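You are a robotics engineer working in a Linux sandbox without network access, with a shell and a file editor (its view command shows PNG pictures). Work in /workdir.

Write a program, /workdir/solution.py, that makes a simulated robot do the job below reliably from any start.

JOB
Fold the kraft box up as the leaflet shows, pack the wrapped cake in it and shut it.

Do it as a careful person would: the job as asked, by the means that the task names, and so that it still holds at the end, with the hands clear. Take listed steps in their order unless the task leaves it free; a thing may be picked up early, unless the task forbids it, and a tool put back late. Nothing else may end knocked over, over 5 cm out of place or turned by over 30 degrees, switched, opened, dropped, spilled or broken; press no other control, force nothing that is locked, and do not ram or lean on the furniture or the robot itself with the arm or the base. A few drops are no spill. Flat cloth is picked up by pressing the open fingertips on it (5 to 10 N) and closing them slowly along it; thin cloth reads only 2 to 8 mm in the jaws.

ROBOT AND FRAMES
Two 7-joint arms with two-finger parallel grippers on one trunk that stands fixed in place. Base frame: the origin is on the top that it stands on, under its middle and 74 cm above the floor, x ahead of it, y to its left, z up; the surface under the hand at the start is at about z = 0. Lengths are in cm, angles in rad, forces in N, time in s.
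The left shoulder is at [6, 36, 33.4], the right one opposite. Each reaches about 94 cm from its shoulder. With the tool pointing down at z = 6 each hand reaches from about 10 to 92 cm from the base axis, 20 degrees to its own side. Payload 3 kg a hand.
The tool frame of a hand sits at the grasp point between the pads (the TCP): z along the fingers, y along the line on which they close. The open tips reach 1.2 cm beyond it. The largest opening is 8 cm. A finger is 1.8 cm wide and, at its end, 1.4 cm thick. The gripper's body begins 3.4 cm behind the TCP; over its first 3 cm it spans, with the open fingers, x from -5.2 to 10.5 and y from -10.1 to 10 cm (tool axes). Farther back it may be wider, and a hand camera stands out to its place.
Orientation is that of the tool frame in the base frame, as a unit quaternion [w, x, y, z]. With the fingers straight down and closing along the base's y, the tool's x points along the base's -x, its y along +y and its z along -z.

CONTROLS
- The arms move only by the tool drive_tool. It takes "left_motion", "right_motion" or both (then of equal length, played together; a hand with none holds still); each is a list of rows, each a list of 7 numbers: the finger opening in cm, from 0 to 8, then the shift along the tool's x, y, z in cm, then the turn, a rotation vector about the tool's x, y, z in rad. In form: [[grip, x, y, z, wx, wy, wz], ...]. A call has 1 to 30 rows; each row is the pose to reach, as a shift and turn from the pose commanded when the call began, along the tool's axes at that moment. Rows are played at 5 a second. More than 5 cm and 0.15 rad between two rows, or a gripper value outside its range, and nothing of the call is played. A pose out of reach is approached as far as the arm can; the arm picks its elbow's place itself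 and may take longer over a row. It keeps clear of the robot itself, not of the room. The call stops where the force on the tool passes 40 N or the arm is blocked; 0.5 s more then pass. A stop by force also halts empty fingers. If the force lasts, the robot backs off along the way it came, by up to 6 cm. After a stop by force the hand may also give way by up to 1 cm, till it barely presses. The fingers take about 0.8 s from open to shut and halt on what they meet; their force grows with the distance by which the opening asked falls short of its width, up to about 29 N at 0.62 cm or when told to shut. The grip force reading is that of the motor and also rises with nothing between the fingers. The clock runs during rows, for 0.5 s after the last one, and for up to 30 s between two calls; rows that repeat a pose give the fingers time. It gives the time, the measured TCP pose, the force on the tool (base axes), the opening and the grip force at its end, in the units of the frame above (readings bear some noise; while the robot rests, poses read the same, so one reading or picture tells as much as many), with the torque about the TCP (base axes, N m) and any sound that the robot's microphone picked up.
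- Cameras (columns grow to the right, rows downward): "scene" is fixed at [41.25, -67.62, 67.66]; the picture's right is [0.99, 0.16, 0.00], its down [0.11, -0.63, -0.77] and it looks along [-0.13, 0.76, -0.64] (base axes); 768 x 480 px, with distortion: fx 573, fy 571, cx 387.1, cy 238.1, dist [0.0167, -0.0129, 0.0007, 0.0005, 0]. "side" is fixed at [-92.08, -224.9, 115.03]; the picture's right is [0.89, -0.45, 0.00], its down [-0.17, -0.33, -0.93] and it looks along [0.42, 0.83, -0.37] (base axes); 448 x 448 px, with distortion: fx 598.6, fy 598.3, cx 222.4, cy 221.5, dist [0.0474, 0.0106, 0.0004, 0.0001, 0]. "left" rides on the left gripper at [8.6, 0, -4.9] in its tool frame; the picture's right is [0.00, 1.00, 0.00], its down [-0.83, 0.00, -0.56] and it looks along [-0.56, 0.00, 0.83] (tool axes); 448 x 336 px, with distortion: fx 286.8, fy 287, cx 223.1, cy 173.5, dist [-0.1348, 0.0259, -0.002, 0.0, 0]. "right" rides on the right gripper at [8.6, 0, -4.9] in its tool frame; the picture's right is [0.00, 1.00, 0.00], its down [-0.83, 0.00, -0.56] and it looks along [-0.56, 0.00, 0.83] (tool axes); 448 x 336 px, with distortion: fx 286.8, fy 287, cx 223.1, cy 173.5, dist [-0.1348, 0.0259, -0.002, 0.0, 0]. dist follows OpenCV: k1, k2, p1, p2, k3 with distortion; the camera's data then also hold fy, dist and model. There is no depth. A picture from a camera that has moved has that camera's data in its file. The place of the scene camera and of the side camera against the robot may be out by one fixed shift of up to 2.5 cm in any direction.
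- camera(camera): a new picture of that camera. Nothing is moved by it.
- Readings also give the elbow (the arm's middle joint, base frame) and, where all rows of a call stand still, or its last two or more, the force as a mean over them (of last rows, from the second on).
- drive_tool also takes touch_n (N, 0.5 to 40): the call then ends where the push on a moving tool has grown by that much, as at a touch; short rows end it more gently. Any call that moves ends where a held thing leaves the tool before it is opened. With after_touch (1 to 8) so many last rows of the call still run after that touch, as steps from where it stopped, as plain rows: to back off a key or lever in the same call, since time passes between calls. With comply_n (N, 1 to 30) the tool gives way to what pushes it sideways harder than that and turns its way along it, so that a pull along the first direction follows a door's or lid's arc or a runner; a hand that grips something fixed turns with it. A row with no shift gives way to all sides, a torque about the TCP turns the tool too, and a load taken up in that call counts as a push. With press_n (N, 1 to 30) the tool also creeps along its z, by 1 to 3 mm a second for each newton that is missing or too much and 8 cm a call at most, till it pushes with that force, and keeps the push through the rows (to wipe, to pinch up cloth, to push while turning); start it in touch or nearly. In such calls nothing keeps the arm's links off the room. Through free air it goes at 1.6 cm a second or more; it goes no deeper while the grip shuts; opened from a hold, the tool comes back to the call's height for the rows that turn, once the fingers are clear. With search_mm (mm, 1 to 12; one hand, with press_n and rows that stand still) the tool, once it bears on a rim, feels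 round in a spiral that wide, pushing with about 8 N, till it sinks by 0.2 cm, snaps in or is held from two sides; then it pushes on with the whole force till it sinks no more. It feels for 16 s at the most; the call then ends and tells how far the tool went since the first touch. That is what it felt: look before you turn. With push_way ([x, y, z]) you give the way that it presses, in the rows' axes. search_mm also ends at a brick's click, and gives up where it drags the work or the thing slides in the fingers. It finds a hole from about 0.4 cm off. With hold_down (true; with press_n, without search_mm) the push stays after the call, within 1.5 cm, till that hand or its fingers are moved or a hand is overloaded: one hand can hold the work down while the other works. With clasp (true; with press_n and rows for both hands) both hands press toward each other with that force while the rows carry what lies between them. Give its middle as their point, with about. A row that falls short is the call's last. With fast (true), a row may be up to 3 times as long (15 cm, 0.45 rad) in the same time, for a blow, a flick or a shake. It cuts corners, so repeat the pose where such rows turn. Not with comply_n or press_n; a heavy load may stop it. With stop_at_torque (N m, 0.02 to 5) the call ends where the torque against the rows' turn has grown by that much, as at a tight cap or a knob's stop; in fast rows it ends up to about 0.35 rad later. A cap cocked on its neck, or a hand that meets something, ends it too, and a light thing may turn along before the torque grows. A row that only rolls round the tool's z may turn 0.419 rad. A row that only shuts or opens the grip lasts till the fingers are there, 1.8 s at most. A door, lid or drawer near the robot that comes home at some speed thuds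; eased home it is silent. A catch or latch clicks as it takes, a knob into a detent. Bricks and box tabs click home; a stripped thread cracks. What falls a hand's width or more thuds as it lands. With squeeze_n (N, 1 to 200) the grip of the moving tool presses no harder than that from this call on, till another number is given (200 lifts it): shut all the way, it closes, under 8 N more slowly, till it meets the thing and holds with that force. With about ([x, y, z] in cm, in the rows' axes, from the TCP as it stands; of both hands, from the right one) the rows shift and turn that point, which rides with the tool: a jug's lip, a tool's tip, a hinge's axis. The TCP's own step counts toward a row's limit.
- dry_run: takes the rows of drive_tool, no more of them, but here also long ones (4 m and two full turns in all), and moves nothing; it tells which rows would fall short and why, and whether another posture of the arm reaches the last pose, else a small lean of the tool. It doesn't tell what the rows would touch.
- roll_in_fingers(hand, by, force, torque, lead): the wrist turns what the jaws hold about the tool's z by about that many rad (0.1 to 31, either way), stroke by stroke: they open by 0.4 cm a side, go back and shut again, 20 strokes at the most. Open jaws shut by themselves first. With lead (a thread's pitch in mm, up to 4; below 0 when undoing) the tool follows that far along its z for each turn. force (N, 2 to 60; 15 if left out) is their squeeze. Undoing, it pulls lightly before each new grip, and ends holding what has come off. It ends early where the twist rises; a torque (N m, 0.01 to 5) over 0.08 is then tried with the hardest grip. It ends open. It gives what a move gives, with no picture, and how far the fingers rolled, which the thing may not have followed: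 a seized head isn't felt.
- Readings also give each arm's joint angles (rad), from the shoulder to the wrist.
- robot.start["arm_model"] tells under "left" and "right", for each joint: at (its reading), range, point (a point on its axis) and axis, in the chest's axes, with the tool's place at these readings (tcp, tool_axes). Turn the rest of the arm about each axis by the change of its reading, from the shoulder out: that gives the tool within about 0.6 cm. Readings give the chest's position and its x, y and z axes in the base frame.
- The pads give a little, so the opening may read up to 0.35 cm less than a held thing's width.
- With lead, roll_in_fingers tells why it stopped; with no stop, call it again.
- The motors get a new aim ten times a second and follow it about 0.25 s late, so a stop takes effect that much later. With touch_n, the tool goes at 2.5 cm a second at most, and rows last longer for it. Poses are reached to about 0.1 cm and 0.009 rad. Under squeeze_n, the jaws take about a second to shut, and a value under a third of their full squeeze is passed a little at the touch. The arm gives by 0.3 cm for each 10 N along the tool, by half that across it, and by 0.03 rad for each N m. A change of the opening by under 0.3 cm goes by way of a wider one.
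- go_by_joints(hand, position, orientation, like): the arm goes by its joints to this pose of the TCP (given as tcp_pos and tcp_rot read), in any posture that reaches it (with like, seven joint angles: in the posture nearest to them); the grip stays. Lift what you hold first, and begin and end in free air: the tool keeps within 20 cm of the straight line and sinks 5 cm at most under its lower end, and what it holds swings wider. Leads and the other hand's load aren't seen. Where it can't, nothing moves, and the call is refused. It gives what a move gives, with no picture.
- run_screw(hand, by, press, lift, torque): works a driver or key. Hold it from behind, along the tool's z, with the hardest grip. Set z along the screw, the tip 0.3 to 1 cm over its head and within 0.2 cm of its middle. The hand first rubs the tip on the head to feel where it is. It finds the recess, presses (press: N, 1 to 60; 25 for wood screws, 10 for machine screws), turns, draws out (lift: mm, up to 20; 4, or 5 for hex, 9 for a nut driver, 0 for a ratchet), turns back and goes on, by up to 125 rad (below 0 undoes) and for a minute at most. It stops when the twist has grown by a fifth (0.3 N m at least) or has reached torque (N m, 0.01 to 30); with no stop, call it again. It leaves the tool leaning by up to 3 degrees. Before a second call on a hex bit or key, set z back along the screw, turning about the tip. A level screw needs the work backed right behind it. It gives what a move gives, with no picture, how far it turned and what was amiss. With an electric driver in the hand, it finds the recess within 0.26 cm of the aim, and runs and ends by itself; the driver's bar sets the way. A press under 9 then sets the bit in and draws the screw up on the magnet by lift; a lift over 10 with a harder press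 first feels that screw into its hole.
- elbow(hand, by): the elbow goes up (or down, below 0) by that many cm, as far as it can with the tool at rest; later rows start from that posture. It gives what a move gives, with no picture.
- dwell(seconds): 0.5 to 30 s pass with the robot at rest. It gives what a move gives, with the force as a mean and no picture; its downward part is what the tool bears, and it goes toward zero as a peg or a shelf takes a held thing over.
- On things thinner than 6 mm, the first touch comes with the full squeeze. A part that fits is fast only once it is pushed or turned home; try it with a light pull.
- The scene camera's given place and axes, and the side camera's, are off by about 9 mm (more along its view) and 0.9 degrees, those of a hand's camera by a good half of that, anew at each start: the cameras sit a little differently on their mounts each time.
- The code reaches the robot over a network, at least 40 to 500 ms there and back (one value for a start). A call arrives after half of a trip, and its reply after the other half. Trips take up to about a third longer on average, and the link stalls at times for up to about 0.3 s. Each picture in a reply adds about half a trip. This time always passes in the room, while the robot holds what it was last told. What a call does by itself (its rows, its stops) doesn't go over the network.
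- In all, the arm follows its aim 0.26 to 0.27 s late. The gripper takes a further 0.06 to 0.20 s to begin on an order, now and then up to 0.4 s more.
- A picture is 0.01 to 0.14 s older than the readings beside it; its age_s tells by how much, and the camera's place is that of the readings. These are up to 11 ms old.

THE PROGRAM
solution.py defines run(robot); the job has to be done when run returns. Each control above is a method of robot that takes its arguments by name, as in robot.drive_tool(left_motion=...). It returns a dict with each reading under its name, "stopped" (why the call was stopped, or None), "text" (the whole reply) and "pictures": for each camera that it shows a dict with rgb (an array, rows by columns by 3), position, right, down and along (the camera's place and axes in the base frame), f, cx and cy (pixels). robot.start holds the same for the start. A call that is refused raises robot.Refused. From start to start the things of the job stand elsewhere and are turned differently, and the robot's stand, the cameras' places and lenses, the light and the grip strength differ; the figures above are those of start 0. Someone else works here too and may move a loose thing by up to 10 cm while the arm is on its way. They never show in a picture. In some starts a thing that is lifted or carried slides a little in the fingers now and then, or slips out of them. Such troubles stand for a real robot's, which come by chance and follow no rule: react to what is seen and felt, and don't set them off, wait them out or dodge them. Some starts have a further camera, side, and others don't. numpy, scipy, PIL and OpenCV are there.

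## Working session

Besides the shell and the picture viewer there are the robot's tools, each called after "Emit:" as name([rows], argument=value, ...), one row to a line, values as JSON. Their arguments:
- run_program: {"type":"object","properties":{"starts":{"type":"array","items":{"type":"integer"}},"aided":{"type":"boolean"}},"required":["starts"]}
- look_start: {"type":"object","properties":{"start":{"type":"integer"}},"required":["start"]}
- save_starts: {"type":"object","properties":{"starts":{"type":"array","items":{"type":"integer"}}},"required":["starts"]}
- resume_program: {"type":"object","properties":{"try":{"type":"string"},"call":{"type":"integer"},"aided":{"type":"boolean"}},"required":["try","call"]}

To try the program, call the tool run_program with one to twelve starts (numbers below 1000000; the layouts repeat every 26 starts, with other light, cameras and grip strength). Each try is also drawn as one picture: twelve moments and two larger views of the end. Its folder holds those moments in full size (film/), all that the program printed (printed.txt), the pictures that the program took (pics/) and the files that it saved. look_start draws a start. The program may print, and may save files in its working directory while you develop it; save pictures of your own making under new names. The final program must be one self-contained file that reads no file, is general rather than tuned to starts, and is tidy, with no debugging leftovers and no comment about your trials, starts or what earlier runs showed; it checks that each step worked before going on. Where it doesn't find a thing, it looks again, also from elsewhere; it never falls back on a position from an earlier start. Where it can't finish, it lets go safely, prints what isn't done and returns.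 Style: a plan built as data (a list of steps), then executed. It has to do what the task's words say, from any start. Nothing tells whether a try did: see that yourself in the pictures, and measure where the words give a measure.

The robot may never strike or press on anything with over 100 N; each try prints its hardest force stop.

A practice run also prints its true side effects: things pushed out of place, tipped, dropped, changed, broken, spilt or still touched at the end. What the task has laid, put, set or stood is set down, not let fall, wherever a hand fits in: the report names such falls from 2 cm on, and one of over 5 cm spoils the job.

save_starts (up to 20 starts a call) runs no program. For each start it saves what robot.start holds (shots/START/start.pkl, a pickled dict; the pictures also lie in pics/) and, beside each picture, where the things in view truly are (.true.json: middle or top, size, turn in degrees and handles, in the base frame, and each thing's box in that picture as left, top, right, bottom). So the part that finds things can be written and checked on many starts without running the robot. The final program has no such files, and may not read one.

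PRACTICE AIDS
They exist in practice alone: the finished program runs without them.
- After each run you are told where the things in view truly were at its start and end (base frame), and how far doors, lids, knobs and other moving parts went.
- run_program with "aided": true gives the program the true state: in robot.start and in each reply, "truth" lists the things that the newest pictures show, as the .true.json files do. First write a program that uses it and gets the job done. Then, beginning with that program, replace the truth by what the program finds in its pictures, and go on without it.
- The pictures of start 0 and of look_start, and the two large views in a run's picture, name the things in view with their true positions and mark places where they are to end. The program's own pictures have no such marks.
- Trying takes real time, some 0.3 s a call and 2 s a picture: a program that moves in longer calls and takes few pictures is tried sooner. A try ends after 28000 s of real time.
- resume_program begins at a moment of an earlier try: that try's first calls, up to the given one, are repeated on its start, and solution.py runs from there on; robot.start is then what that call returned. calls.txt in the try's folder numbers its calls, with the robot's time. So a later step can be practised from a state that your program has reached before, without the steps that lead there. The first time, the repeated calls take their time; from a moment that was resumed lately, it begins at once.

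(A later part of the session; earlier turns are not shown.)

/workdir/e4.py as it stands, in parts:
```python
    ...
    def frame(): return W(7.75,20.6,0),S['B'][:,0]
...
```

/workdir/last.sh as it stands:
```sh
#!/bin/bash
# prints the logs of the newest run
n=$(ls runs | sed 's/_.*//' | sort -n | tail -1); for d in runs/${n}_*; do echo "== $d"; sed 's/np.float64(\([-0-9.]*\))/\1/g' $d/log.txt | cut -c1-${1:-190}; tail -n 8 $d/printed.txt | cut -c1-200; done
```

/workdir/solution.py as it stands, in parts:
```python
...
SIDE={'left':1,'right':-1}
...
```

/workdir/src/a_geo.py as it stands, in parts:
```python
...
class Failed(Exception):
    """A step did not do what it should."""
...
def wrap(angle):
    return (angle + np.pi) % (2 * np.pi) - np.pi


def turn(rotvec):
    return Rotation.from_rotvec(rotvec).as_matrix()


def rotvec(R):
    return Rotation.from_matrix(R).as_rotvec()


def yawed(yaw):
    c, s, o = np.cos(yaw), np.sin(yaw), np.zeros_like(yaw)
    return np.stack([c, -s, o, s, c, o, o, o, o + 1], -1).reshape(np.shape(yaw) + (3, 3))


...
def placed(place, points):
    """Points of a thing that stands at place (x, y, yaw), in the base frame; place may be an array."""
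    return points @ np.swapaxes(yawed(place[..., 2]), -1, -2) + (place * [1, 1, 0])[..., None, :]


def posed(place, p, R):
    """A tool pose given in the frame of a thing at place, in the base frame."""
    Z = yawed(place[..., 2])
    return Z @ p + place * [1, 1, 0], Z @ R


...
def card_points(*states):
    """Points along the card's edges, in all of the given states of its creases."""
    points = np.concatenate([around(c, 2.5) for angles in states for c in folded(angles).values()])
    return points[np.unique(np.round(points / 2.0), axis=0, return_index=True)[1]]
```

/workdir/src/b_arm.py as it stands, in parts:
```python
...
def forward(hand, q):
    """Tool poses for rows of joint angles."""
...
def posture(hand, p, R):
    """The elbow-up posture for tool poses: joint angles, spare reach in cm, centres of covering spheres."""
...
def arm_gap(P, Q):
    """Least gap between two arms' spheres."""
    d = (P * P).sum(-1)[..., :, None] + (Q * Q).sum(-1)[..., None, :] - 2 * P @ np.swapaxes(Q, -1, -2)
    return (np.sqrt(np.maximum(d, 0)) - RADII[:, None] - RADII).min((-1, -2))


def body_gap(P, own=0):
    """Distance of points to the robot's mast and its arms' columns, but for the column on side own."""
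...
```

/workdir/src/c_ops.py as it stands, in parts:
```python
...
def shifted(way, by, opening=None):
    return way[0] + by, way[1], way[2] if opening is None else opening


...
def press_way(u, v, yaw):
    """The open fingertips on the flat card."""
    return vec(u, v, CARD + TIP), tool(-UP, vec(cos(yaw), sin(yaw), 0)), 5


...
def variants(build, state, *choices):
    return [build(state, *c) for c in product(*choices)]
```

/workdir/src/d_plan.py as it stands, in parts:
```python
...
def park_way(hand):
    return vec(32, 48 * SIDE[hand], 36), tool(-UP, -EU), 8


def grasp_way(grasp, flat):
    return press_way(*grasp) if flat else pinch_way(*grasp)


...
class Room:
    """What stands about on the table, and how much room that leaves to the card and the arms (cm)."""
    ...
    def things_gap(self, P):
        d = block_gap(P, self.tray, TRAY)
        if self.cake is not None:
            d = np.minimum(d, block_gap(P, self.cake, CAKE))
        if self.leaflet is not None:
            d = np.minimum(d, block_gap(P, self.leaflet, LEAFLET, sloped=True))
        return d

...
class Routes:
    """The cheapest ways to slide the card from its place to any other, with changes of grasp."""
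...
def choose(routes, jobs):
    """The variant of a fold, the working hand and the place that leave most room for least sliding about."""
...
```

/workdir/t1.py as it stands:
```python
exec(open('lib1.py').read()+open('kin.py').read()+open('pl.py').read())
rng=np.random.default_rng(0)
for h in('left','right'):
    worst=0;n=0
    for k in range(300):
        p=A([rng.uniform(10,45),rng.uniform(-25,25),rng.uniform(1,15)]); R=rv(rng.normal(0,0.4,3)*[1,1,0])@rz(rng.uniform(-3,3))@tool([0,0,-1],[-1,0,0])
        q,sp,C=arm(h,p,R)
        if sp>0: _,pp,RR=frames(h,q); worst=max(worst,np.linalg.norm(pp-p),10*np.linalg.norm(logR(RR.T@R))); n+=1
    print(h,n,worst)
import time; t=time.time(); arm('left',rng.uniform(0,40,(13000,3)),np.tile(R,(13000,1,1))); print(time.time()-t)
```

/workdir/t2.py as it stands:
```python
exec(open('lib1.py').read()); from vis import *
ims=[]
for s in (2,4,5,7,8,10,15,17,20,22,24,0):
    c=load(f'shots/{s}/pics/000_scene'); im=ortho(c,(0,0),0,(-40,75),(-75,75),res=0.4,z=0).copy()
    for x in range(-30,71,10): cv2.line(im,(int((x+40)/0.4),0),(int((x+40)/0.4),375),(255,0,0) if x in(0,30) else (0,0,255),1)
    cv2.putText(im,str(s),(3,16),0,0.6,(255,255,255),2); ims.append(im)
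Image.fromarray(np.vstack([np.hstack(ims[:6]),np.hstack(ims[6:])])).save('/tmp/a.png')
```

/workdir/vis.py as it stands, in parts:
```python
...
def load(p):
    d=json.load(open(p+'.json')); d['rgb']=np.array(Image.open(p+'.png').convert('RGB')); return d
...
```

```bash
cd /workdir; cat > src/e_rig.py <<'E'


# ---------------------------------------------------------------- driving the robot

class Rig:
    """The robot's controls, with absolute waypoints in the base frame."""

    def __init__(self, robot):
        self.robot, self.last = robot, robot.start
        self.aim = {hand: self.measured(hand) for hand in SIDE}

    def call(self, control, **arguments):
        reply = getattr(self.robot, control)(**arguments)
        if 'left_tcp_pos' in reply:
            self.last = reply
        DEBUG.reply(reply)
        return reply

    def reading(self, hand, name):
        return np.array(self.last[f'{hand}_{name}'], float)

    def measured(self, hand):
        R = Rotation.from_quat(np.roll(self.reading(hand, 'tcp_rot'), -1)).as_matrix()
        return self.reading(hand, 'tcp_pos'), R, float(np.clip(self.reading(hand, 'gripper_width'), 0, 8))

    def resync(self, hand):
        """Count further moves from where the hand really is."""
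        self.aim[hand] = *self.measured(hand)[:2], self.aim[hand][2]

    def play(self, paths, step=4.0, **options):
        """Move hands through waypoints; tells whether they came to the end."""
        rows, at = {hand: [] for hand in paths}, {hand: self.aim[hand] for hand in paths}
        for ways in zip(*paths.values()):
            to = dict(zip(paths, ways))
            turns = {h: rotvec(at[h][1].T @ to[h][1]) for h in paths}
            n = max(1, *(int(np.ceil(max(norm(to[h][0] - at[h][0]) / step, norm(turns[h]) / 0.14) - 1e-6)) for h in paths))
            for h in paths:
                (p, R, g), (q, _, G) = at[h], to[h]
                rows[h] += [(p + (q - p) * k, R @ turn(turns[h] * k), g + (G - g) * k) for k in np.arange(1, n + 1) / n]
            at = to
        for i in range(0, max(map(len, rows.values())), 30):
            motions = {}
            for h in paths:
                p0, R0, _ = self.aim[h]
                motions[h + '_motion'] = [np.r_[np.clip(g, 0, 8), R0.T @ (p - p0), rotvec(R0.T @ R)].tolist()
                                          for p, R, g in rows[h][i:i + 30]]
            reply = self.call('drive_tool', **motions, **options)
            self.aim.update({h: rows[h][i:i + 30][-1] for h in paths})
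            if reply['stopped'] or 'out of reach' in reply['text']:
                for h in paths:
                    self.resync(h)
                return False
        return True

    def go(self, paths, **options):
        if not self.play(paths, **options):
            raise Failed('a hand was stopped on its way')

    def settle(self, hand, way):
        """Reach a waypoint in free air as exactly as the readings allow."""
        for _ in range(3):
            self.resync(hand)
            self.go({hand: [way, way]})
            miss = abs(self.measured(hand)[0] - way[0])
            if miss.max() < 0.05 and miss[2] < 0.025:
                break
        self.resync(hand)

    def jump(self, hand, p, R, q):
        try:
            reply = self.call('go_by_joints', hand=hand, position=p.tolist(), like=q.tolist(),
                              orientation=np.roll(Rotation.from_matrix(R).as_quat(), 1).tolist())
        except self.robot.Refused as refusal:
            raise Failed(f'the arm could not go there ({refusal})') from None
        self.resync(hand)
        if reply['stopped']:
            raise Failed('an arm was stopped on its way')
E
cat > src/g_run.py <<'E'


class Job:
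    """The state of the work: the box's place and creases, and which hand holds it how."""

    def __init__(self, robot):
        self.rig = Rig(robot)
        self.state, self.held = {}, None
        self.room = self.place = None
        self.random = np.random.default_rng(0)

    def world(self, way, place=None):
        return *posed(self.place if place is None else place, *way[:2]), way[2]

    # ---- free moves

    def path_room(self, hand, corners):
        """Room along straight runs in joint space."""
        q = np.concatenate([np.linspace(a, b, 3 + int(norm(b - a) / 0.12)) for a, b in zip(corners, corners[1:])])
        p, R = forward(hand, q)
        _, _, S = posture(hand, p, R)
        other = posture(OTHER[hand], *self.rig.measured(OTHER[hand])[:2])[2]
        card = cKDTree(placed(self.place, card_points(self.state))).query(S)[0]
        gap = np.minimum.reduce([body_gap(S, SIDE[hand]), self.room.things_gap(S), card - 0.5, S[..., 2]]) - RADII
        return np.minimum(gap[:, :-2].min(-1), arm_gap(S, other))

    def travel(self, hand, way):
        """Bring a free hand to a waypoint in the base frame, clear of everything."""
        start, goal = self.rig.measured(hand), way
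        q0, q1 = self.rig.reading(hand, 'joint angles'), posture(hand, *goal[:2])[0]

        def stop(p, R):
            q, spare, _ = posture(hand, p, R)
            return [(p, R, q)] if spare > 0 else None

        def detour():
            share = self.random.random()
            p, R = forward(hand, (q0 + share * (q1 - q0))[None] * [1, 1, 0, 1, 1, 1, 1])
            return stop(p[0] + self.random.normal(0, 7, 3) + 9 * UP, R[0])

        rise, drop = (stop(p + 8 * UP - 5 * R[:, 2], R) for p, R, _ in (start, goal))
        options = [[], rise, drop, rise and drop and rise + drop]
        options += [detour() for _ in range(20)] + [(rise or []) + (detour() or []) + (drop or []) for _ in range(40)]
        best = -np.inf, None
        for stops in (o for o in options if o is not None):
            room = self.path_room(hand, [q0, *(s[2] for s in stops), q1])
            score = room.min() - min(2.5, room[0], room[-1])
            if score > best[0]:
                best = score, stops
            if score > -0.3:
                break
        DEBUG.log('   travel', hand, 'stops', len(best[1]), 'score %.1f' % best[0])
        for p, R, q in [*best[1], (*goal[:2], q1)]:
            self.rig.jump(hand, p, R, q)
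        if abs(self.rig.aim[hand][2] - way[2]) > 0.01:
            self.rig.go({hand: [way]})

    def park(self, hand):
        way = park_way(hand)
        if norm(self.rig.measured(hand)[0] - way[0]) > 1:
            self.travel(hand, (*way[:2], self.rig.aim[hand][2]))

    # ---- holding and sliding the box

    def press(self, hand, way, force, stay=True):
        self.rig.go({hand: [shifted(way, 0.7 * UP)]})
        self.rig.resync(hand)
        self.rig.play({hand: [shifted(way, -0.4 * UP)]}, step=0.2, touch_n=4)
        down = (self.rig.aim[hand][1].T @ -UP).tolist()
        self.rig.play({hand: [self.rig.aim[hand]]}, press_n=force, push_way=down, hold_down=stay)
        self.rig.resync(hand)

    def take(self, hand, grasp):
        flat = not self.state
        way = self.world(grasp_way(grasp, flat))
        if flat:
            self.travel(hand, shifted(way, 7 * UP))
            self.press(hand, way, 8, stay=False)
        else:
            self.travel(hand, shifted(way, 7 * UP, 5))
            self.rig.go({hand: [shifted(way, 0, 5)]})
            self.rig.settle(hand, shifted(way, 0, 3))
            self.rig.go({hand: [way]}, squeeze_n=200)
        self.held = hand, grasp

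    def release(self):
        if self.held:
            hand, self.held = self.held[0], None
            way = self.rig.aim[hand]
            opening = 5 if not self.state else 3
            self.rig.go({hand: [shifted(way, 0, opening)] * (3 if self.state else 1) + [shifted(way, 8 * UP, opening)]})

    def slide(self, legs):
        for (hand, grasp), places in legs:
            if self.held != (hand, grasp):
                self.release()
                self.park(OTHER[hand])
                self.find_box()
                self.take(hand, grasp)
            if len(places) > 1:
                self.park(OTHER[hand])
                p, R, opening = self.rig.aim[hand]
                Z = yawed(self.place[2]).T
                way = Z @ (p - self.place * [1, 1, 0]), Z @ R, opening
                path = [self.world(way, place) for place in places[1:]]
                if self.state:
                    self.rig.go({hand: path})
                else:
                    self.rig.go({hand: path}, press_n=8)
                    self.rig.resync(hand)
                self.place = places[-1]
            DEBUG.state(self, 'slid')

    # ---- folds

    def perform(self, build, *choices):
        jobs = variants(build, self.state, *choices)
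        job, worker, legs, _, spare = choose(Routes(self.room, self.place, self.state, self.held), jobs)
        DEBUG.log('==', build.__name__, worker, list(product(*choices))[[id(j) for j in jobs].index(id(job))], 'spare %.1f' % spare,
                  [(g, (p[-1] * [1, 1, 57.3]).round()) for g, p in legs])
        self.slide(legs)
        if not job['grasp']:
            self.release()
            for hand in SIDE:
                self.park(hand)
        self.find_box()
        hands = {'work': worker, 'hold': OTHER[worker]}
        for kind, paths, options in job['moves']:
            paths = {hands[role]: [self.world(way) for way in path] for role, path in paths.items()}
            self.act(kind, paths, **options)
            DEBUG.state(self, kind, worker)
        self.state = {**self.state, **job['after']}
        DEBUG.look(self)

    def act(self, kind, paths, seconds=0, force=0, step=4.0):
        hand, path = next(iter(paths.items()), (None, None))
        if kind == 'enter':
            self.travel(hand, path[0])
            DEBUG.look(self, hand)
        elif kind == 'go':
            self.rig.go(paths, step=step)
        elif kind == 'settle':
            for way in path:
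                self.rig.settle(hand, way)
        elif kind == 'press':
            self.press(hand, path[0], force)
        elif kind == 'pinch':
            self.rig.go({hand: [shifted(path[0], 0, self.rig.aim[hand][2])]}, step=1)
            self.rig.go(paths, squeeze_n=force)
        elif kind == 'wait':
            self.rig.call('dwell', seconds=seconds)


BOTH, LEANS = (1, -1), (15, 30)
PLAN = [
    (raise_front, (3.5, -3.5), BOTH, BOTH, (10, 25)),
    (raise_back, BOTH, BOTH, LEANS),
    *[(turn_ear, (wall,), (s,), BOTH, LEANS) for s in BOTH for wall in ('front', 'back')],
    *[(roll_side, (s,), (1,), LEANS) for s in BOTH]]
E
cat > src/x_dev.py <<'E'


import builtins, pickle
SHORT={'front wall':'F','back wall':'B','left front ear':'lfe','right front ear':'rfe','left back ear':'lbe','right back ear':'rbe','left outer wall':'lo','left wall top':'lt','left inner wall':'li','right outer wall':'ro','right wall top':'rt','right inner wall':'ri','lid':'L','left lid wing':'lw','right lid wing':'rw','tuck flap':'T'}
class Debug:
    def __init__(s): s.f=None; s.T={}; s.fresh={}; s.n=0; s.pics=True
    def log(s,*a):
        if s.f is None: s.f=open('log.txt','w')
        builtins.print(*a,file=s.f,flush=True)
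    def reply(s,r,count=1):
        s.n+=count
        tr=r.get('truth') or []
        s.fresh={x['name']:x for x in (tr['things'] if isinstance(tr,dict) else tr)}; s.T.update(s.fresh)
        for l in r.get('text','').split('\n'):
            if l and not l.startswith(('left_','right_','chest','time_s','right joints','left joints','truth','picture','stops so','hardest press','taken')): s.log('   !!',l[:200])
    def angles(s): return ' '.join('%s=%.0f'%(SHORT[n[10:]],x['now']) for n,x in sorted(s.fresh.items()) if n[10:] in SHORT and abs(x['now'])>0.7)
    def state(s,job,tag,h=None):
        h=h or (job.held[0] if job.held else 'left'); Z=yawed(job.place[2]).T; g=job.rig
        b=s.fresh.get('kraft box')
        s.log('%3d %-6s'%(s.n,tag),h[0],(Z@(g.measured(h)[0]-job.place*[1,1,0])).round(1),'F',(Z@g.reading(h,'contact_force')).round(0),'g=%.2f'%g.measured(h)[2],'|',s.angles(),('box %s %s t%s'%(b['centre'],b.get('yaw'),b.get('tilt')) if b else ''),'t=%.0f'%g.last['time_s'])
    def look(s,job,h=None):
        if s.pics:
            for c in ([h] if h else ['scene']): job.rig.call('camera',camera=c)
            if not h: s.log('  ALL',' '.join('%s=%.0f'%(SHORT[n[10:]],x['now']) for n,x in sorted(s.T.items()) if n[10:] in SHORT and abs(x['now'])>0.7))
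DEBUG=Debug()
def true_place(T):
    t=T['kraft box']; c=vec(*t['centre'][:2],0); yaw=rad(t['yaw']); best=0
    for n,at in (('lid',None),('tuck flap',None),('back wall',(0,HALF_V)),('front wall',(0,-HALF_V))):
        x=T.get('kraft box '+n)
        if x and at is None and abs(x['pivot'][2]-0.1)<0.06 and n in [k[10:] for k in DEBUG.fresh]:
            d=vec(*x['pivot'])-c
            if norm(d)>best: best=norm(d); y2=np.arctan2(d[1],d[0])-np.pi/2
    if best and abs(wrap(y2-yaw))<0.02: yaw=y2
    return c+yaw*UP
def truth_find_box(self):
    if self.held and self.state: return
    for c in ('scene','side','left','right'):
        if 'kraft box' in DEBUG.fresh: break
        try: self.rig.call('camera',camera=c)
        except self.rig.robot.Refused: pass
    if 'kraft box' in DEBUG.fresh:
        p=true_place(DEBUG.T); DEBUG.log('   find_box',(p*[1,1,57.3]).round(1),None if self.place is None else (self.place*[1,1,57.3]).round(1)); self.place=p
    else: DEBUG.log('   find_box: not in view')
def truth_room(job):
    T=DEBUG.T; pl=lambda t:vec(t['centre'][0],t['centre'][1],rad(t['yaw'])); b=pl(T['kraft box']); c=pl(T['wrapped cake'])
    if abs(wrap(b[2]+np.pi/2))<1.2: return Room(c,c,pl(T['box leaflet']),(-6,70))
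    return Room(c,c,vec(b[0]-44,b[1],rad(90)),(-42,35 if b[0]>18 else 29 if b[0]<10 else 31))
E
cat > t_a.py <<'E'
Job.find_box=truth_find_box
def run(robot):
    DEBUG.reply(robot.start,0); job=Job(robot); job.room=truth_room(job); job.find_box()
    try:
        for step in PLAN:
            job.perform(*step)
            pickle.dump((job.place,job.state,job.held,job.rig.aim,job.room.__dict__),open('ck_%d.pkl'%DEBUG.n,'wb'))
    except Failed as e: DEBUG.log('FAILED',e); DEBUG.look(job)
E
cat > mk2.py <<'E'
import sys,glob
s=''.join(open(f).read() for f in sorted(glob.glob('src/[a-x]_*.py')))+'\n'+''.join(open(f).read()+'\n' for f in sys.argv[1:])
open('solution.py','w').write(s); compile(s,'solution.py','exec')
E
python3 mk2.py t_a.py; python3 - <<'E'
import pickle
d=pickle.load(open('/workdir/shots/9/start.pkl','rb')); print([k for k in d])
E
```

```text
['stopped', 'text', 'time_s', 'left_tcp_pos', 'left_tcp_rot', 'left_contact_force', 'left_torque', 'left_gripper_width', 'left_grip_force', 'left_joint angles', 'left_elbow', 'right_tcp_pos', 'right_tcp_rot', 'right_contact_force', 'right_torque', 'right_gripper_width', 'right_grip_force', 'right_joint angles', 'right_elbow', 'chest position', 'chest axes', 'pictures', 'arm_model']
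```

Emit:
run_program(starts=[9,5], aided=true)

```text
start 9: the program ran to its end; ended at 20 s after 8 calls; force stops 1, the hardest at 40 N; side effects: kraft is still touched; picture: runs/030_start9/film.png
truly, at the start (base frame, cm): kraft box middle [18.1, 8.8, 0.1], turned -59.0 degrees; wrapped cake middle [21.5, -27.0, 2.7], turned -89.0 degrees; kraft box inside top [18.4, 9.1, 0.2], turned -59.0 degrees; kraft box tuck flap middle [42.5, 23.7, 0.1], turned to -0.0 degrees (shut 90.0, open 0.0); kraft box lid middle [34.5, 18.9, 0.1], turned to -0.0 degrees (shut 90.0, open 0.0); box leaflet middle [59.7, 2.7, 13.3], turned -99.0 degrees; kraft box right lid wing middle [40.1, 9.9, 0.1], turned to 0.0 degrees (shut 90.0, open 0.0); kraft box left lid wing middle [29.2, 27.9, 0.1], turned to 0.0 degrees (shut 90.0, open 0.0); kraft box back wall middle [26.4, 13.9, 0.1], turned to -0.0 degrees (shut 90.0, open 0.0); kraft box right back ear middle [32.0, 4.3, 0.1], turned to 0.0 degrees (shut 90.0, open 0.0); kraft box left back ear middle [20.5, 23.3, 0.1], turned to 0.0 degrees (shut 90.0, open 0.0); kraft box right inner wall middle [28.4, -8.1, 0.1], turned to 0.0 degrees (shut 90.0, open 0.0); cake tray middle [21.5, -27.0, 0.6], turned -89.0 degrees; kraft box right wall top middle [26.4, -4.9, 0.1], turned to 0.0 degrees (shut 90.0, open 0.0)
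truly, at the end (base frame, cm): kraft box middle [18.7, 9.1, 0.1], turned -55.0 degrees; wrapped cake middle [21.5, -27.0, 2.7], turned -89.0 degrees; kraft box inside top [19.0, 9.3, 0.2], turned -55.0 degrees; kraft box back wall middle [26.7, 14.6, 0.1], turned to 0.0 degrees (shut 90.0, open 0.0); kraft box front wall middle [10.7, 3.6, 0.1], turned to 0.1 degrees (shut 90.0, open 0.0); kraft box right outer wall middle [25.6, -1.0, 0.1], turned to 0.0 degrees (shut 90.0, open 0.0); kraft box right back ear middle [32.8, 5.4, 0.1], turned to 0.0 degrees (shut 90.0, open 0.0); kraft box left outer wall middle [11.7, 19.1, 0.1], turned to 0.0 degrees (shut 90.0, open 0.0); kraft box right front ear middle [17.1, -5.5, 0.1], turned to 0.0 degrees (shut 90.0, open 0.0); kraft box right wall top middle [27.7, -4.1, 0.1], turned to 0.0 degrees (shut 90.0, open 0.0); kraft box left front ear middle [4.5, 12.8, 0.1], turned to 0.0 degrees (shut 90.0, open 0.0); kraft box left wall top middle [9.6, 22.3, 0.1], turned to 0.0 degrees (shut 90.0, open 0.0); kraft box lid middle [34.5, 20.0, 0.1], turned to -0.0 degrees (shut 90.0, open 0.0); kraft box right inner wall middle [29.9, -7.2, 0.1], turned to -0.0 degrees (shut 90.0, open 0.0); kraft box right lid wing middle [40.6, 11.4, 0.1], turned to 0.0 degrees (shut 90.0, open 0.0); kraft box left inner wall middle [7.4, 25.4, 0.1], turned to 0.0 degrees (shut 90.0, open 0.0)
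truly, parts that move: kraft box tuck flap turns from 90 (shut) to 0 (open) degrees: -0 at the start, -0 to -0 on the way, -0 at the end; kraft box lid turns from 90 (shut) to 0 (open) degrees: -0 at the start, -0 to -0 on the way, -0 at the end; kraft box right lid wing turns from 90 (shut) to 0 (open) degrees: 0 at the start, 0 to 0 on the way, 0 at the end; kraft box left lid wing turns from 90 (shut) to 0 (open) degrees: 0 at the start, 0 to 0 on the way, 0 at the end; kraft box back wall turns from 90 (shut) to 0 (open) degrees: -0 at the start, -0 to -0 on the way, 0 at the end; kraft box right back ear turns from 90 (shut) to 0 (open) degrees: 0 at the start, 0 to 0 on the way, 0 at the end; kraft box left back ear turns from 90 (shut) to 0 (open) degrees: 0 at the start, 0 to 0 on the way, 0 at the end; kraft box right inner wall turns from 90 (shut) to 0 (open) degrees: 0 at the start, 0 to 0 on the way, -0 at the end

start 5: the program ran to its end; ended at 25 s after 11 calls; force stops 0; side effects: none; picture: runs/030_start5/film.png
truly, at the start (base frame, cm): kraft box middle [13.3, 17.0, 0.1], turned 72.0 degrees; wrapped cake middle [15.7, 59.2, 2.7], turned -117.0 degrees; kraft box inside top [12.9, 17.2, 0.2], turned 72.0 degrees; red t-shirt middle [16.0, 84.3, 1.1]; yellow t-shirt middle [-5.0, 84.3, 1.1]; cake tray middle [15.7, 59.2, 0.6], turned -117.0 degrees
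truly, at the end (base frame, cm): kraft box middle [14.7, 13.4, 0.1], turned 75.0 degrees; wrapped cake middle [15.7, 59.2, 2.7], turned -117.0 degrees; kraft box inside top [14.3, 13.5, 0.2], turned 75.0 degrees; cake tray middle [15.7, 59.2, 0.6], turned -117.0 degrees; kraft box right inner wall middle [19.7, 32.5, 0.1], turned to -0.0 degrees (shut 90.0, open 0.0); kraft box right wall top middle [18.7, 28.9, 0.1], turned to -0.0 degrees (shut 90.0, open 0.0); kraft box right front ear middle [26.7, 21.7, 0.1], turned to 0.1 degrees (shut 90.0, open 0.0); kraft box right outer wall middle [17.8, 25.2, 0.1], turned to 0.0 degrees (shut 90.0, open 0.0)
truly, parts that move: kraft box right inner wall turns from 90 (shut) to 0 (open) degrees: 0 at the start, 0 to 0 on the way, -0 at the end; kraft box right wall top turns from 90 (shut) to 0 (open) degrees: 0 at the start, 0 to 0 on the way, -0 at the end; kraft box right front ear turns from 90 (shut) to 0 (open) degrees: -0 at the start, -0 to 0.1 on the way, 0.1 at the end; kraft box right outer wall turns from 90 (shut) to 0 (open) degrees: 0 at the start, 0 to 0 on the way, 0 at the end; kraft box front wall turns from 90 (shut) to 0 (open) degrees: 0 at the start, 0 to 0.2 on the way, 0.2 at the end; kraft box back wall turns from 90 (shut) to 0 (open) degrees: -0 at the start, -0 to -0 on the way, 0 at the end; kraft box left outer wall turns from 90 (shut) to 0 (open) degrees: -0 at the start, -0 to -0 on the way, -0 at the end; kraft box left front ear turns from 90 (shut) to 0 (open) degrees: -0 at the start, -0 to -0 on the way, 0 at the end
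```

```bash
cd /workdir; ./last.sh 170
```

```text
== runs/030_start5
   find_box [13.3 17.  72. ] None
== raise_front right (-3.5, 1, -1, 10) spare 0.9 [(('right', (0, 0, 180)), array([ 16.,  10., 110.]))]
   travel left stops 0 score 16.8
   find_box [13.3 17.  72. ] [13.3 17.  72. ]
   travel right stops 0 score 0.5
   !! stopped in row 6 (right hand): the force on the tool changed by as much as was asked; the commanded pose now lies on the row's line, as far along as the tool got
  7 slid   r [0.1 0.  1.4] F [ 2. -0.  7.] g=5.02 |  box [14.7, 13.4, 0.1] 75.0 t0 t=20
   travel right stops 0 score 0.8
   find_box [14.7 13.4 75. ] [ 16.  10. 110.]
   travel left stops 0 score 0.0
FAILED the arm could not go there (it found no way there; nothing moved)
  ALL 
== runs/030_start9
   find_box [ 18.1   8.8 -58.5] None
== raise_front right (-3.5, 1, -1, 25) spare 2.6 [(('right', (0, 0, 270)), array([24., 10., 90.]))]
   travel left stops 0 score 11.2
   find_box [ 18.1   8.8 -58.5] [ 18.1   8.8 -58.5]
   travel right stops 0 score 0.4
   !! stopped in row 6 (right hand): the force on the tool changed by as much as was asked; the commanded pose now lies on the row's line, as far along as the tool got
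   !! stopped in row 13 (right hand): the force on the tool passed its limit at 40 N (the readings are from after the stop); the commanded pose is now the measured one
FAILED a hand was stopped on its way
  ALL 
```

View /workdir/runs/030_start9/film.png

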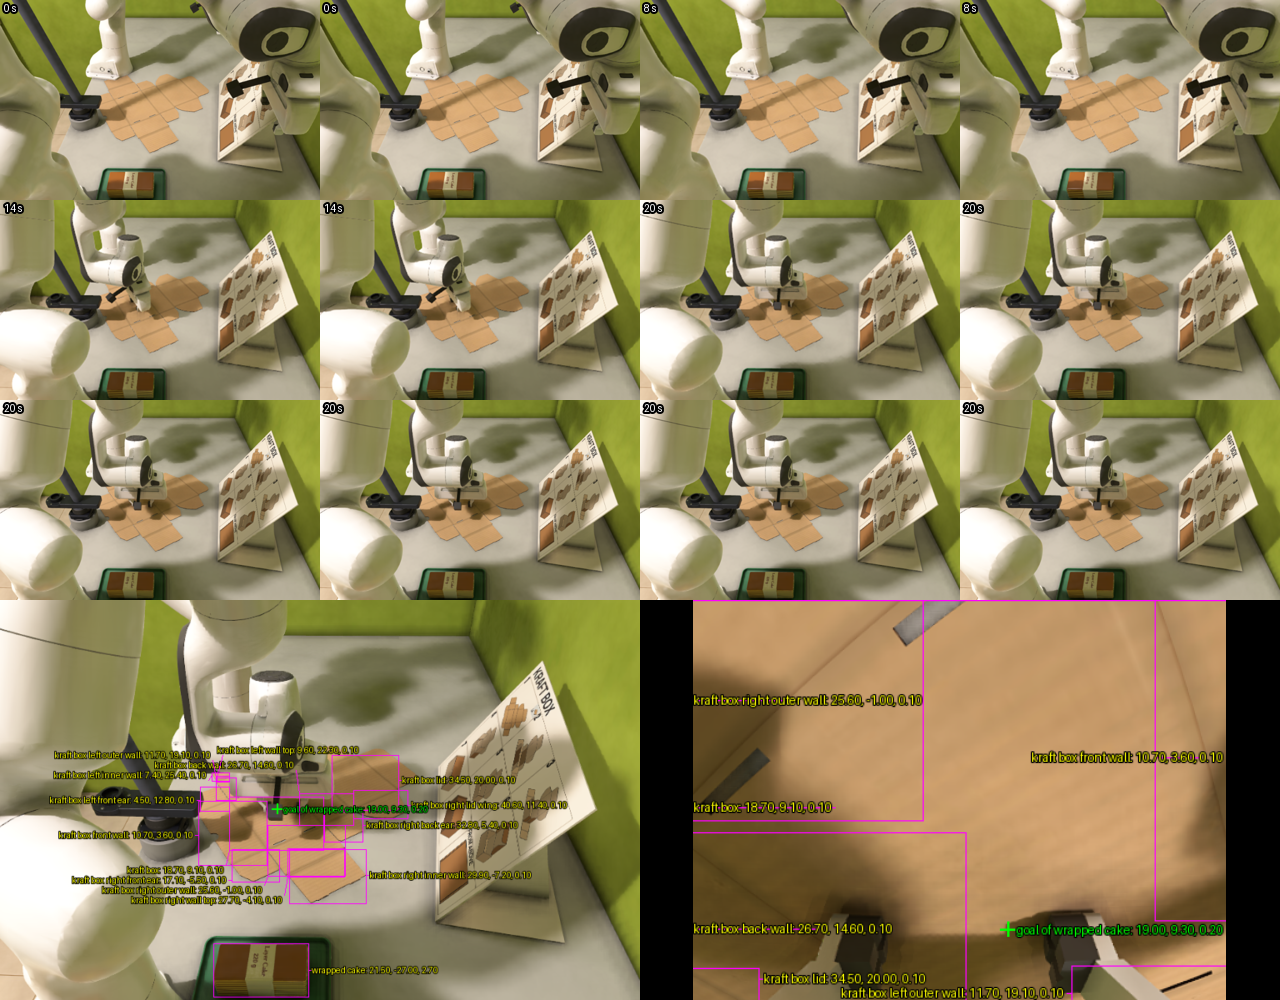

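```bash
cd /workdir; cat runs/030_start9/calls.txt runs/030_start5/calls.txt; ls runs/030_start9 runs/030_start9/*/; grep -n -i "drag\|press_n" e1.py e3.py e5.py t1.py t2.py | cut -c1-220; grep -l -i "drag" runs/*/log.txt runs/*/printed.txt
```

```text
1 7.4 s go_by_joints
2 10.3 s go_by_joints
3 11.9 s drive_tool
4 13.3 s drive_tool
5 15.3 s drive_tool
6 16.3 s drive_tool
7 19.6 s drive_tool
8 20.0 s camera
1 10.4 s go_by_joints
2 12.6 s go_by_joints
3 13.9 s drive_tool
4 15.0 s drive_tool
5 16.7 s drive_tool
6 17.5 s drive_tool
7 19.9 s drive_tool
8 21.2 s drive_tool
9 24.5 s go_by_joints
10 24.8 s camera
runs/030_start9:
calls.txt
film
film.png
log.txt
pics
printed.txt
solution.py

runs/030_start9/film/:
00_0s.png
01_0s.png
02_8s.png
03_8s.png
04_14s.png
05_14s.png
06_20s.png
07_20s.png
08_20s.png
09_20s.png
10_20s.png
11_20s.png

runs/030_start9/pics/:
000_left.json
000_left.png
000_right.json
000_right.png
000_scene.json
000_scene.png
000_side.json
000_side.png
011_scene.json
011_scene.png
e1.py:21:    b.move('left',b.cmd['left'][0],press_n=20,hold_down=True); rep(b,'left')
e5.py:20:    N,sq,drag,zb={9:(12,4,0.6,0.02),35:(8,3,0.6,0.04)}[V]
e5.py:23:        log('---',name,N,sq,drag); g=min(7.9,L+0.7); a=g+1.45-L-0.45; t0=-1.2+N*0.06; z=0.2-N*0.045
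e5.py:34:        b.path(h,[P(-a-0.15-drag*(f-t0)/25,z,f,-g/2-1.45) for f in np.linspace(t0,28,6)[1:]]); st('tilt')
e5.py:35:        a+=drag+0.15
```

```bash
cd /workdir; grep -l "press_n" runs/*/solution.py | tr '\n' ' '; for f in $(ls -d runs/00* runs/01[0-3]*); do if grep -q "press_n=[5-9]\b\|press_n=10" $f/solution.py; then echo == $f; sed -n '/^def run/,$p' $f/solution.py | cut -c1-230 | head -24; head -24 $f/printed.txt | cut -c1-200; fi; done | head -120
```

```text
runs/004_start0/solution.py runs/005_start9/solution.py runs/006_start9/solution.py runs/007_start9/solution.py runs/008_start9/solution.py runs/009_start9/solution.py runs/011_start9/solution.py runs/012_start9/solution.py runs/013_start9/solution.py runs/014_start9/solution.py runs/015_start35/solution.py runs/015_start9/solution.py runs/017_start35/solution.py runs/017_start61/solution.py runs/017_start87/solution.py runs/017_start9/solution.py runs/018_start35/solution.py runs/018_start61/solution.py runs/018_start9/solution.py runs/019_start9/solution.py runs/020_start5/solution.py runs/020_start6/solution.py runs/020_start8/solution.py runs/021_start9/solution.py runs/022_start9/solution.py runs/023_start9/solution.py runs/024_start9/solution.py runs/025_start35/solution.py runs/025_start61/solution.py runs/025_start9/solution.py runs/026_start9/solution.py runs/027_start9/solution.py runs/028_start35/solution.py runs/028_start9/solution.py runs/029_start9/solution.py runs/030_start5/solution.py runs/030_start9/solution.py == runs/004_start0
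def run(robot):
    b=Bot(robot)
    print(type(robot.start['truth']), len(robot.start['truth']))
    b.move('right',[40,-7,28])
    b.move('left',[40,40,30])
    b.move('right',[20,10,10],rz(0.8)@DOWN)
    r=b.move('right',[20,10,2.5])
    r=b.move('right',[20,10,0.5],v=0.2,touch_n=3); print(r['text'])
    p=b.cmd['right'][0]
    r=b.move('right',p+[4,-13,0],v=1,press_n=8); print(r['text'])
    print(r.keys())
    t=truth(robot,('scene','right','side','left'))
    b.cmd['right']=b.pose('right'); p=b.cmd['right'][0]
    r=b.move('right',p+[0,0,10]); rep(b,'right')
    b.move('right',[20,-30,20],rz(0)@DOWN)
    b.move('left',[20,5,15],rz(-1.57)@DOWN,g=0); rep(b,'left')
    t=truth(robot,('scene','right','side','left'))
<class 'list'> 10
STOP stopped in row 8 (right hand): the force on the tool changed by as much as was asked; the commanded pose now lies on the row's line, as far along as the tool got
time_s: 8.7
left_tcp_pos: [39.9, 40.02, 29.98]
left_tcp_rot: [0.0, 0.0, 1.0, 0.0]
left_contact_force: [0.2, 0.4, 0.9]
left_torque: [0.0, -0.01, -0.03]
left_gripper_width: 7.96
left_grip_force: 0.0
left_joint angles: [-0.042, -0.621, -0.075, 2.745, -0.052, 1.016, -0.075]
left_elbow: [-5.93, 36.09, 63.85]
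right_tcp_pos: [20.03, 9.99, 1.44]
right_tcp_rot: [-0.001, -0.389, 0.921, 0.0]
right_contact_force: [-0.6, -0.6, 2.1]
right_torque: [-0.04, -0.07, -0.02]
right_gripper_width: 8.01
right_grip_force: 0.1
right_joint angles: [0.963, 0.51, 0.239, 2.395, -0.431, 0.274, 0.789]
right_elbow: [17.12, -16.73, 56.96]
right joints allow a turn about the tool's z of: [2.269, -4.887]
chest position: [0.0, -0.0, 33.4]
chest axes: [[1.0, 0.0, 0.0], [0.0, 1.0, 0.0], [0.0, 0.0, 1.0]]
stopped in row 8 (right hand): the force on the tool changed by as much as was asked; the commanded pose now lies on the row's line, as far along as the tool got
time_s: 12.1
== runs/011_start9
def run(robot):
    b=Bot(robot)
    c=np.array([18.1,8.8,0]); B=rz(np.radians(-58.6))
    W=lambda u,v,z:c+B@np.array([u,v,z])
    N='kraft box right back ear'
    def st(tag):
        [print('   !!',l[:150]) for l in b.last['text'].split('\n') if not l.startswith(('left_','right_','chest','time_s','right joints','stop'))]
        b.last=robot.dwell(seconds=0.5); print(tag,np.round(B.T@(b.pose('right')[0]-c),2),(B.T@b.last['right_contact_force']).round(1),b.last['right_torque'],end='')
        t=truth(robot,('right',),False)
        if N not in t: t=truth(robot,('left',),False)
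        print(' ear',t.get(N,{}).get('now'),'back',t.get('kraft box back wall',{}).get('now'))
    b.move('right',[45,-20,28])
    b.move('left',[40,25,28])
    RL=B@tool([0,0,-1],[-1,0,0])
    v=9
    b.move('left',W(-5,v,8),RL,g=0)
    b.move('left',W(-5,v,2));b.move('left',W(-5,v,1),v=0.2,touch_n=3); rep(b,'left')
    b.move('left',b.cmd['left'][0],press_n=20,hold_down=True); rep(b,'left')
    RR=B@tool([0,0,-1],[-1,0,0])
    b.move('right',W(20,v,20),B@tool([0,0,-1],[0,-1,0]),g=0)
    b.move('right',W(20,v,8),RR,g=0)
    b.move('right',W(15.7,v,2))
    z0=1.33
    b.move('right',W(15.7,v,z0),v=0.2); rep(b,'right')
STOP stopped in row 5 (left hand): the force on the tool changed 
 left [23.14, 17.77, 1.42] F [0.1, 0.5, 1.1] w 0.02 t 8.8 
 left [23.14, 17.77, 1.39] F [-3.8, -1.1, 16.6] w 0.02 t 9.8 
 right [33.83, 0.1, 1.34] F [-0.7, 0.7, 0.1] w 0.0 t 18.4 
STOP stopped in row 8 (right hand): the force on the tool changed
touch [14.87  8.8   1.27] [-0.7  0.3 -0.1] [0.0, -0.01, -0.03] ear 0.1 back 0.1
L 5.642903947790099
arc [13.68  8.86  4.21] [ 0.7  0.8 -0.4] [-0.02, 0.01, 0.02] ear 4.0 back 0.1
tilt [14.13  8.94  3.24] [ 0.6 -0.2  0.2] [0.03, 0.01, 0.01] ear 4.0 back 0.1
in [13.13  8.95  2.67] [-0.4  0.6 -0.5] [-0.03, -0.02, -0.03] ear 4.0 back 0.1
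fold90 [9.81 8.95 4.4 ] [-0.4  0.3  0. ] [-0.03, -0.05, 0.03] ear 4.0 back 0.1
  rel [15.92  9.    1.86] [ 0.1 -0.3 -0.3] [-0.03, 0.02, 0.0] ear 4.0 back 0.1
  rel+20 [15.92  9.    1.86] [-1.3  0.2 -0.4] [0.01, 0.01, -0.05] ear 4.1 back 0.1
fold120 [7.87 8.94 3.79] [ 0.3 -0.2 -0.2] [-0.02, 0.02, -0.01] ear 4.1 back 0.1
  rel [15.96  8.95  1.91] [0.1 0.1 0.1] [0.01, -0.03, 0.01] ear 4.1 back 0.1
fold150 [6.32 8.98 2.31] [-0.3  0.4  0.5] [-0.04, -0.01, -0.02] ear 4.1 back 0.1
  rel [16.02  9.03  1.94] [-0.3 -0.1 -0.4] [-0.01, 0.02, -0.01] ear 4.1 back 0.1
fold165 [5.98 9.   1.67] [ 2.1 -1.6  9.8] [0.01, 0.03, 0.04] ear 4.1 back 0.1
  rel [15.96  8.98  1.95] [0.1 0.1 0.4] [0.0, 0.02, 0.04] ear 4.1 back 0.1
  rel+30 [15.88  9.02  2.18] [-0.6 -0.2  0. ] [0.01, 0.0, 0.0] ear 4.1 back 0.1
== runs/012_start9
def run(robot):
    b=Bot(robot)
    c=np.array([18.1,8.8,0]); B=rz(np.radians(-58.6))
    W=lambda u,v,z:c+B@np.array([u,v,z])
    N='kraft box right back ear'
    def st(tag):
        [print('   !!',l[:150]) for l in b.last['text'].split('\n') if not l.startswith(('left_','right_','chest','time_s','right joints','stop'))]
        b.last=robot.dwell(seconds=0.5); print(tag,np.round(B.T@(b.pose('right')[0]-c),2),(B.T@b.last['right_contact_force']).round(1),b.last['right_torque'],end='')
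        t=truth(robot,('right',),False)
        if N not in t: t=truth(robot,('left',),False)
        print(' ear',t.get(N,{}).get('now'),'back',t.get('kraft box back wall',{}).get('now'))
    b.move('right',[45,-20,28])
    b.move('left',[40,25,28])
    RL=B@tool([0,0,-1],[-1,0,0])
    v=9
    b.move('left',W(-5,v,8),RL,g=0)
    b.move('left',W(-5,v,2));b.move('left',W(-5,v,1),v=0.2,touch_n=3); rep(b,'left')
    b.move('left',b.cmd['left'][0],press_n=20,hold_down=True); rep(b,'left')
    RR=B@tool([0,0,-1],[-1,0,0])
    b.move('right',W(20,v,20),B@tool([0,0,-1],[0,-1,0]),g=0)
    b.move('right',W(20,v,8),RR,g=0)
    def slide(u,vv,d,tag):
        b.move('right',W(u,vv,2.2)); b.move('right',W(u,vv,0.8),v=0.2,touch_n=3)
        p=b.cmd['right'][0]
STOP stopped in row 5 (left hand): the force on the tool changed 
 left [23.2, 17.77, 1.44] F [0.3, -0.4, 0.0] w 0.0 t 8.6 
 left [23.2, 17.77, 1.42] F [-3.8, -1.5, 16.9] w 0.0 t 9.7 
STOP stopped in row 7 (right hand): the force on the tool changed
STOP stopped in row 7 (right hand): the force on the tool passed 
table [-0.6 -0.7  0.5] 1.23
table [ 0.4 -0.6  0. ]
STOP stopped in row 6 (right hand): the force on the tool changed
```

```bash
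cd /workdir; grep -v "^left_\|^right_\|^chest" runs/004_start0/printed.txt | cut -c1-260 | head -40; ls runs/004_start0 runs/004_start0/pics; python3 - <<'E'
import glob,json
for f in sorted(glob.glob('/workdir/runs/004_start0/pics/*.json')):
    d=json.load(open(f)); print(f,[k for k in d][:12])
    break
E
```

```text
<class 'list'> 10
STOP stopped in row 8 (right hand): the force on the tool changed by as much as was asked; the commanded pose now lies on the row's line, as far along as the tool got
time_s: 8.7
right joints allow a turn about the tool's z of: [2.269, -4.887]
stopped in row 8 (right hand): the force on the tool changed by as much as was asked; the commanded pose now lies on the row's line, as far along as the tool got
time_s: 12.1
right joints allow a turn about the tool's z of: [2.618, -4.887]
dict_keys(['stopped', 'text', 'time_s', 'left_tcp_pos', 'left_tcp_rot', 'left_contact_force', 'left_torque', 'left_gripper_width', 'left_grip_force', 'left_joint angles', 'left_elbow', 'right_tcp_pos', 'right_tcp_rot', 'right_contact_force', 'right_torque', 'r
  T [('right back ear', -0.0), ('back wall', -0.0), ('right outer wall', 0.1), ('right lid wing', 0.2), ('right wall top', 0.2), ('lid', 0.0), ('right inner wall', 0.2), ('right front ear', 0.1), ('left back ear', 0.3), ('front wall', 0.1), ('left lid wing', 0
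 right [23.99, -3.22, 11.09] F [-0.2, -1.2, -0.8] w 8.03 t 13.8 
 left [19.9, 4.93, 15.06] F [-0.2, 0.1, -0.4] w 0.01 t 19.8 
  T [('back wall', -0.0), ('right inner wall', 0.2), ('right back ear', 0.0), ('right wall top', 0.2), ('right outer wall', 0.0), ('front wall', 0.1), ('left outer wall', -0.0), ('left back ear', 0.3), ('right lid wing', 0.2), ('right front ear', 0.1), ('lid',
runs/004_start0:
calls.txt
film.png
printed.txt
solution.pyls: cannot access 'runs/004_start0/pics': No such file or directory
```

View /workdir/runs/004_start0/film.png

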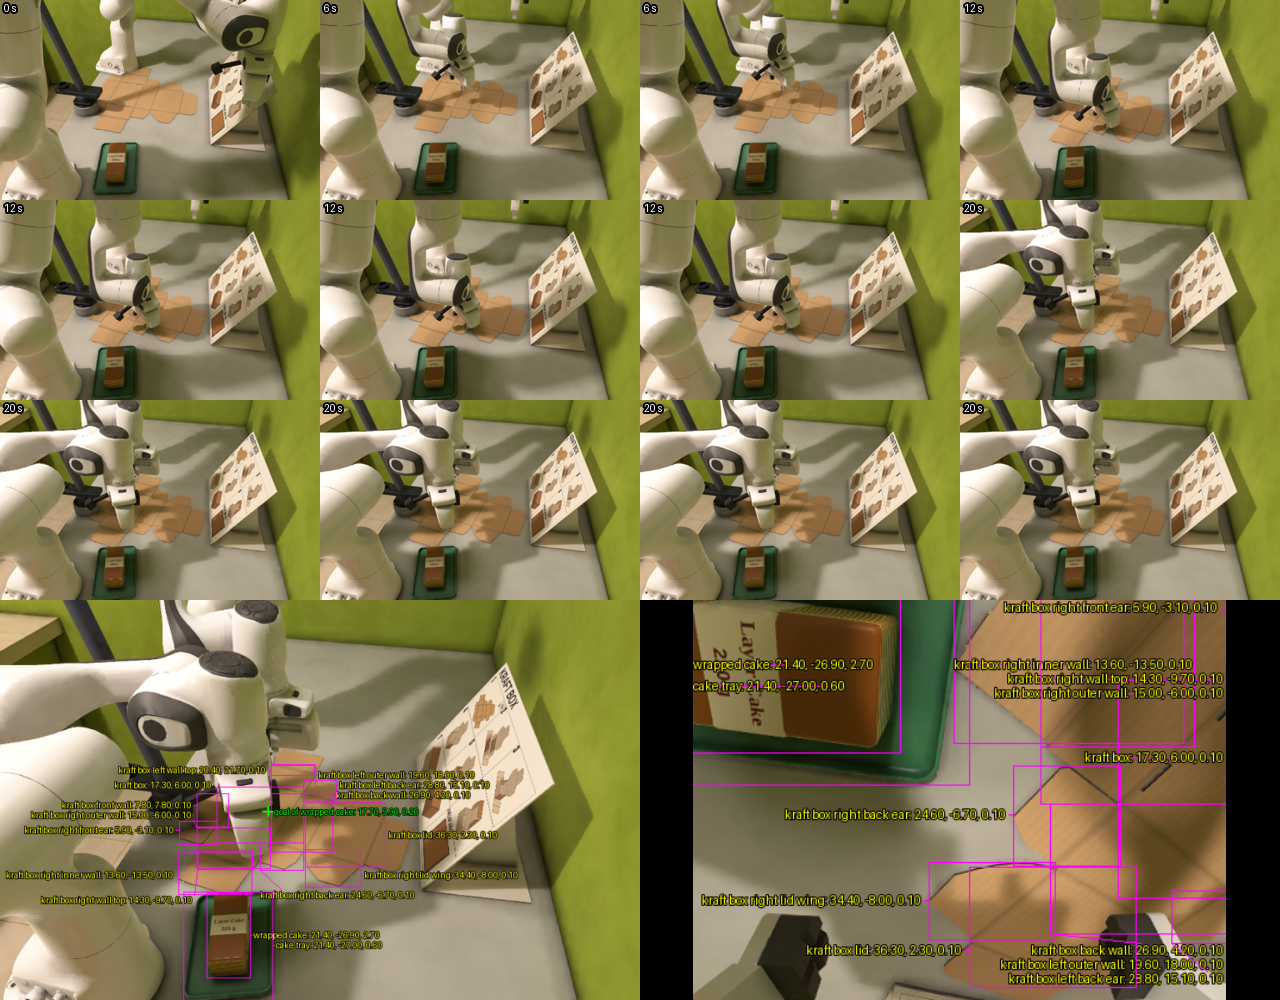

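```bash
cd /workdir; cat > t_b.py <<'E'
Job.find_box=truth_find_box
def run(robot):
    DEBUG.reply(robot.start,0); job=Job(robot); job.room=truth_room(job); job.find_box(); g=job.rig; h='right'
    job.park('left')
    way=job.world(press_way(0,0,270)); way=shifted(way,0,8)
    job.travel(h,shifted(way,7*UP)); job.press(h,way,8,stay=False); g.call('camera',camera=h)
    def drag(d,N,step,wstep=0.14):
        b0=true_place(DEBUG.T); p,R,o=g.aim[h]; n=int(max(norm(d[:2])/step,abs(rad(d[2]))/wstep,1))
        path=[(p+vec(d[0],d[1],0)*k,yawed(rad(d[2])*k)@R,o) for k in np.arange(1,n+1)/n]
        g.play({h:[g.aim[h]]*3},press_n=N); g.resync(h); f0=g.reading(h,'contact_force'); z0=g.aim[h][0][2]
        ok=g.play({h:[shifted(w,(z0-p[2])*UP) for w in path]},press_n=N); g.resync(h)
        DEBUG.log(d,'N',N,'step',step,wstep,'->',((true_place(DEBUG.T)-b0)*[1,1,57.3]).round(1),'F0',f0,'F',g.reading(h,'contact_force'),'T',g.reading(h,'torque'),'z',z0,g.aim[h][0][2].round(2),(true_place(DEBUG.T)*[1,1,57.3]).round(1))
    drag(vec(5,0,0),8,0.5); drag(vec(0,-4,0),8,1.5); drag(vec(0,4,0),14,1.5); drag(vec(0,-4,0),14,0.5)
    drag(vec(0,0,20),8,1,0.03); drag(vec(0,0,-20),8,1,0.1); drag(vec(0,0,20),14,1,0.03); drag(vec(0,0,-20),14,1,0.1); drag(vec(0,0,20),4,1,0.03); drag(vec(0,0,-20),20,1,0.03)
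    drag(vec(0,5,0),12,0.5); drag(vec(-5,0,0),12,0.5); drag(vec(-3,0,0),12,0.5); drag(vec(3,0,0),12,0.5); drag(vec(0,5,0),12,0.5); drag(vec(0,4,0),12,0.5); g.call('camera',camera='scene')
E
python3 mk2.py t_b.py
```

```text
(no output)
```

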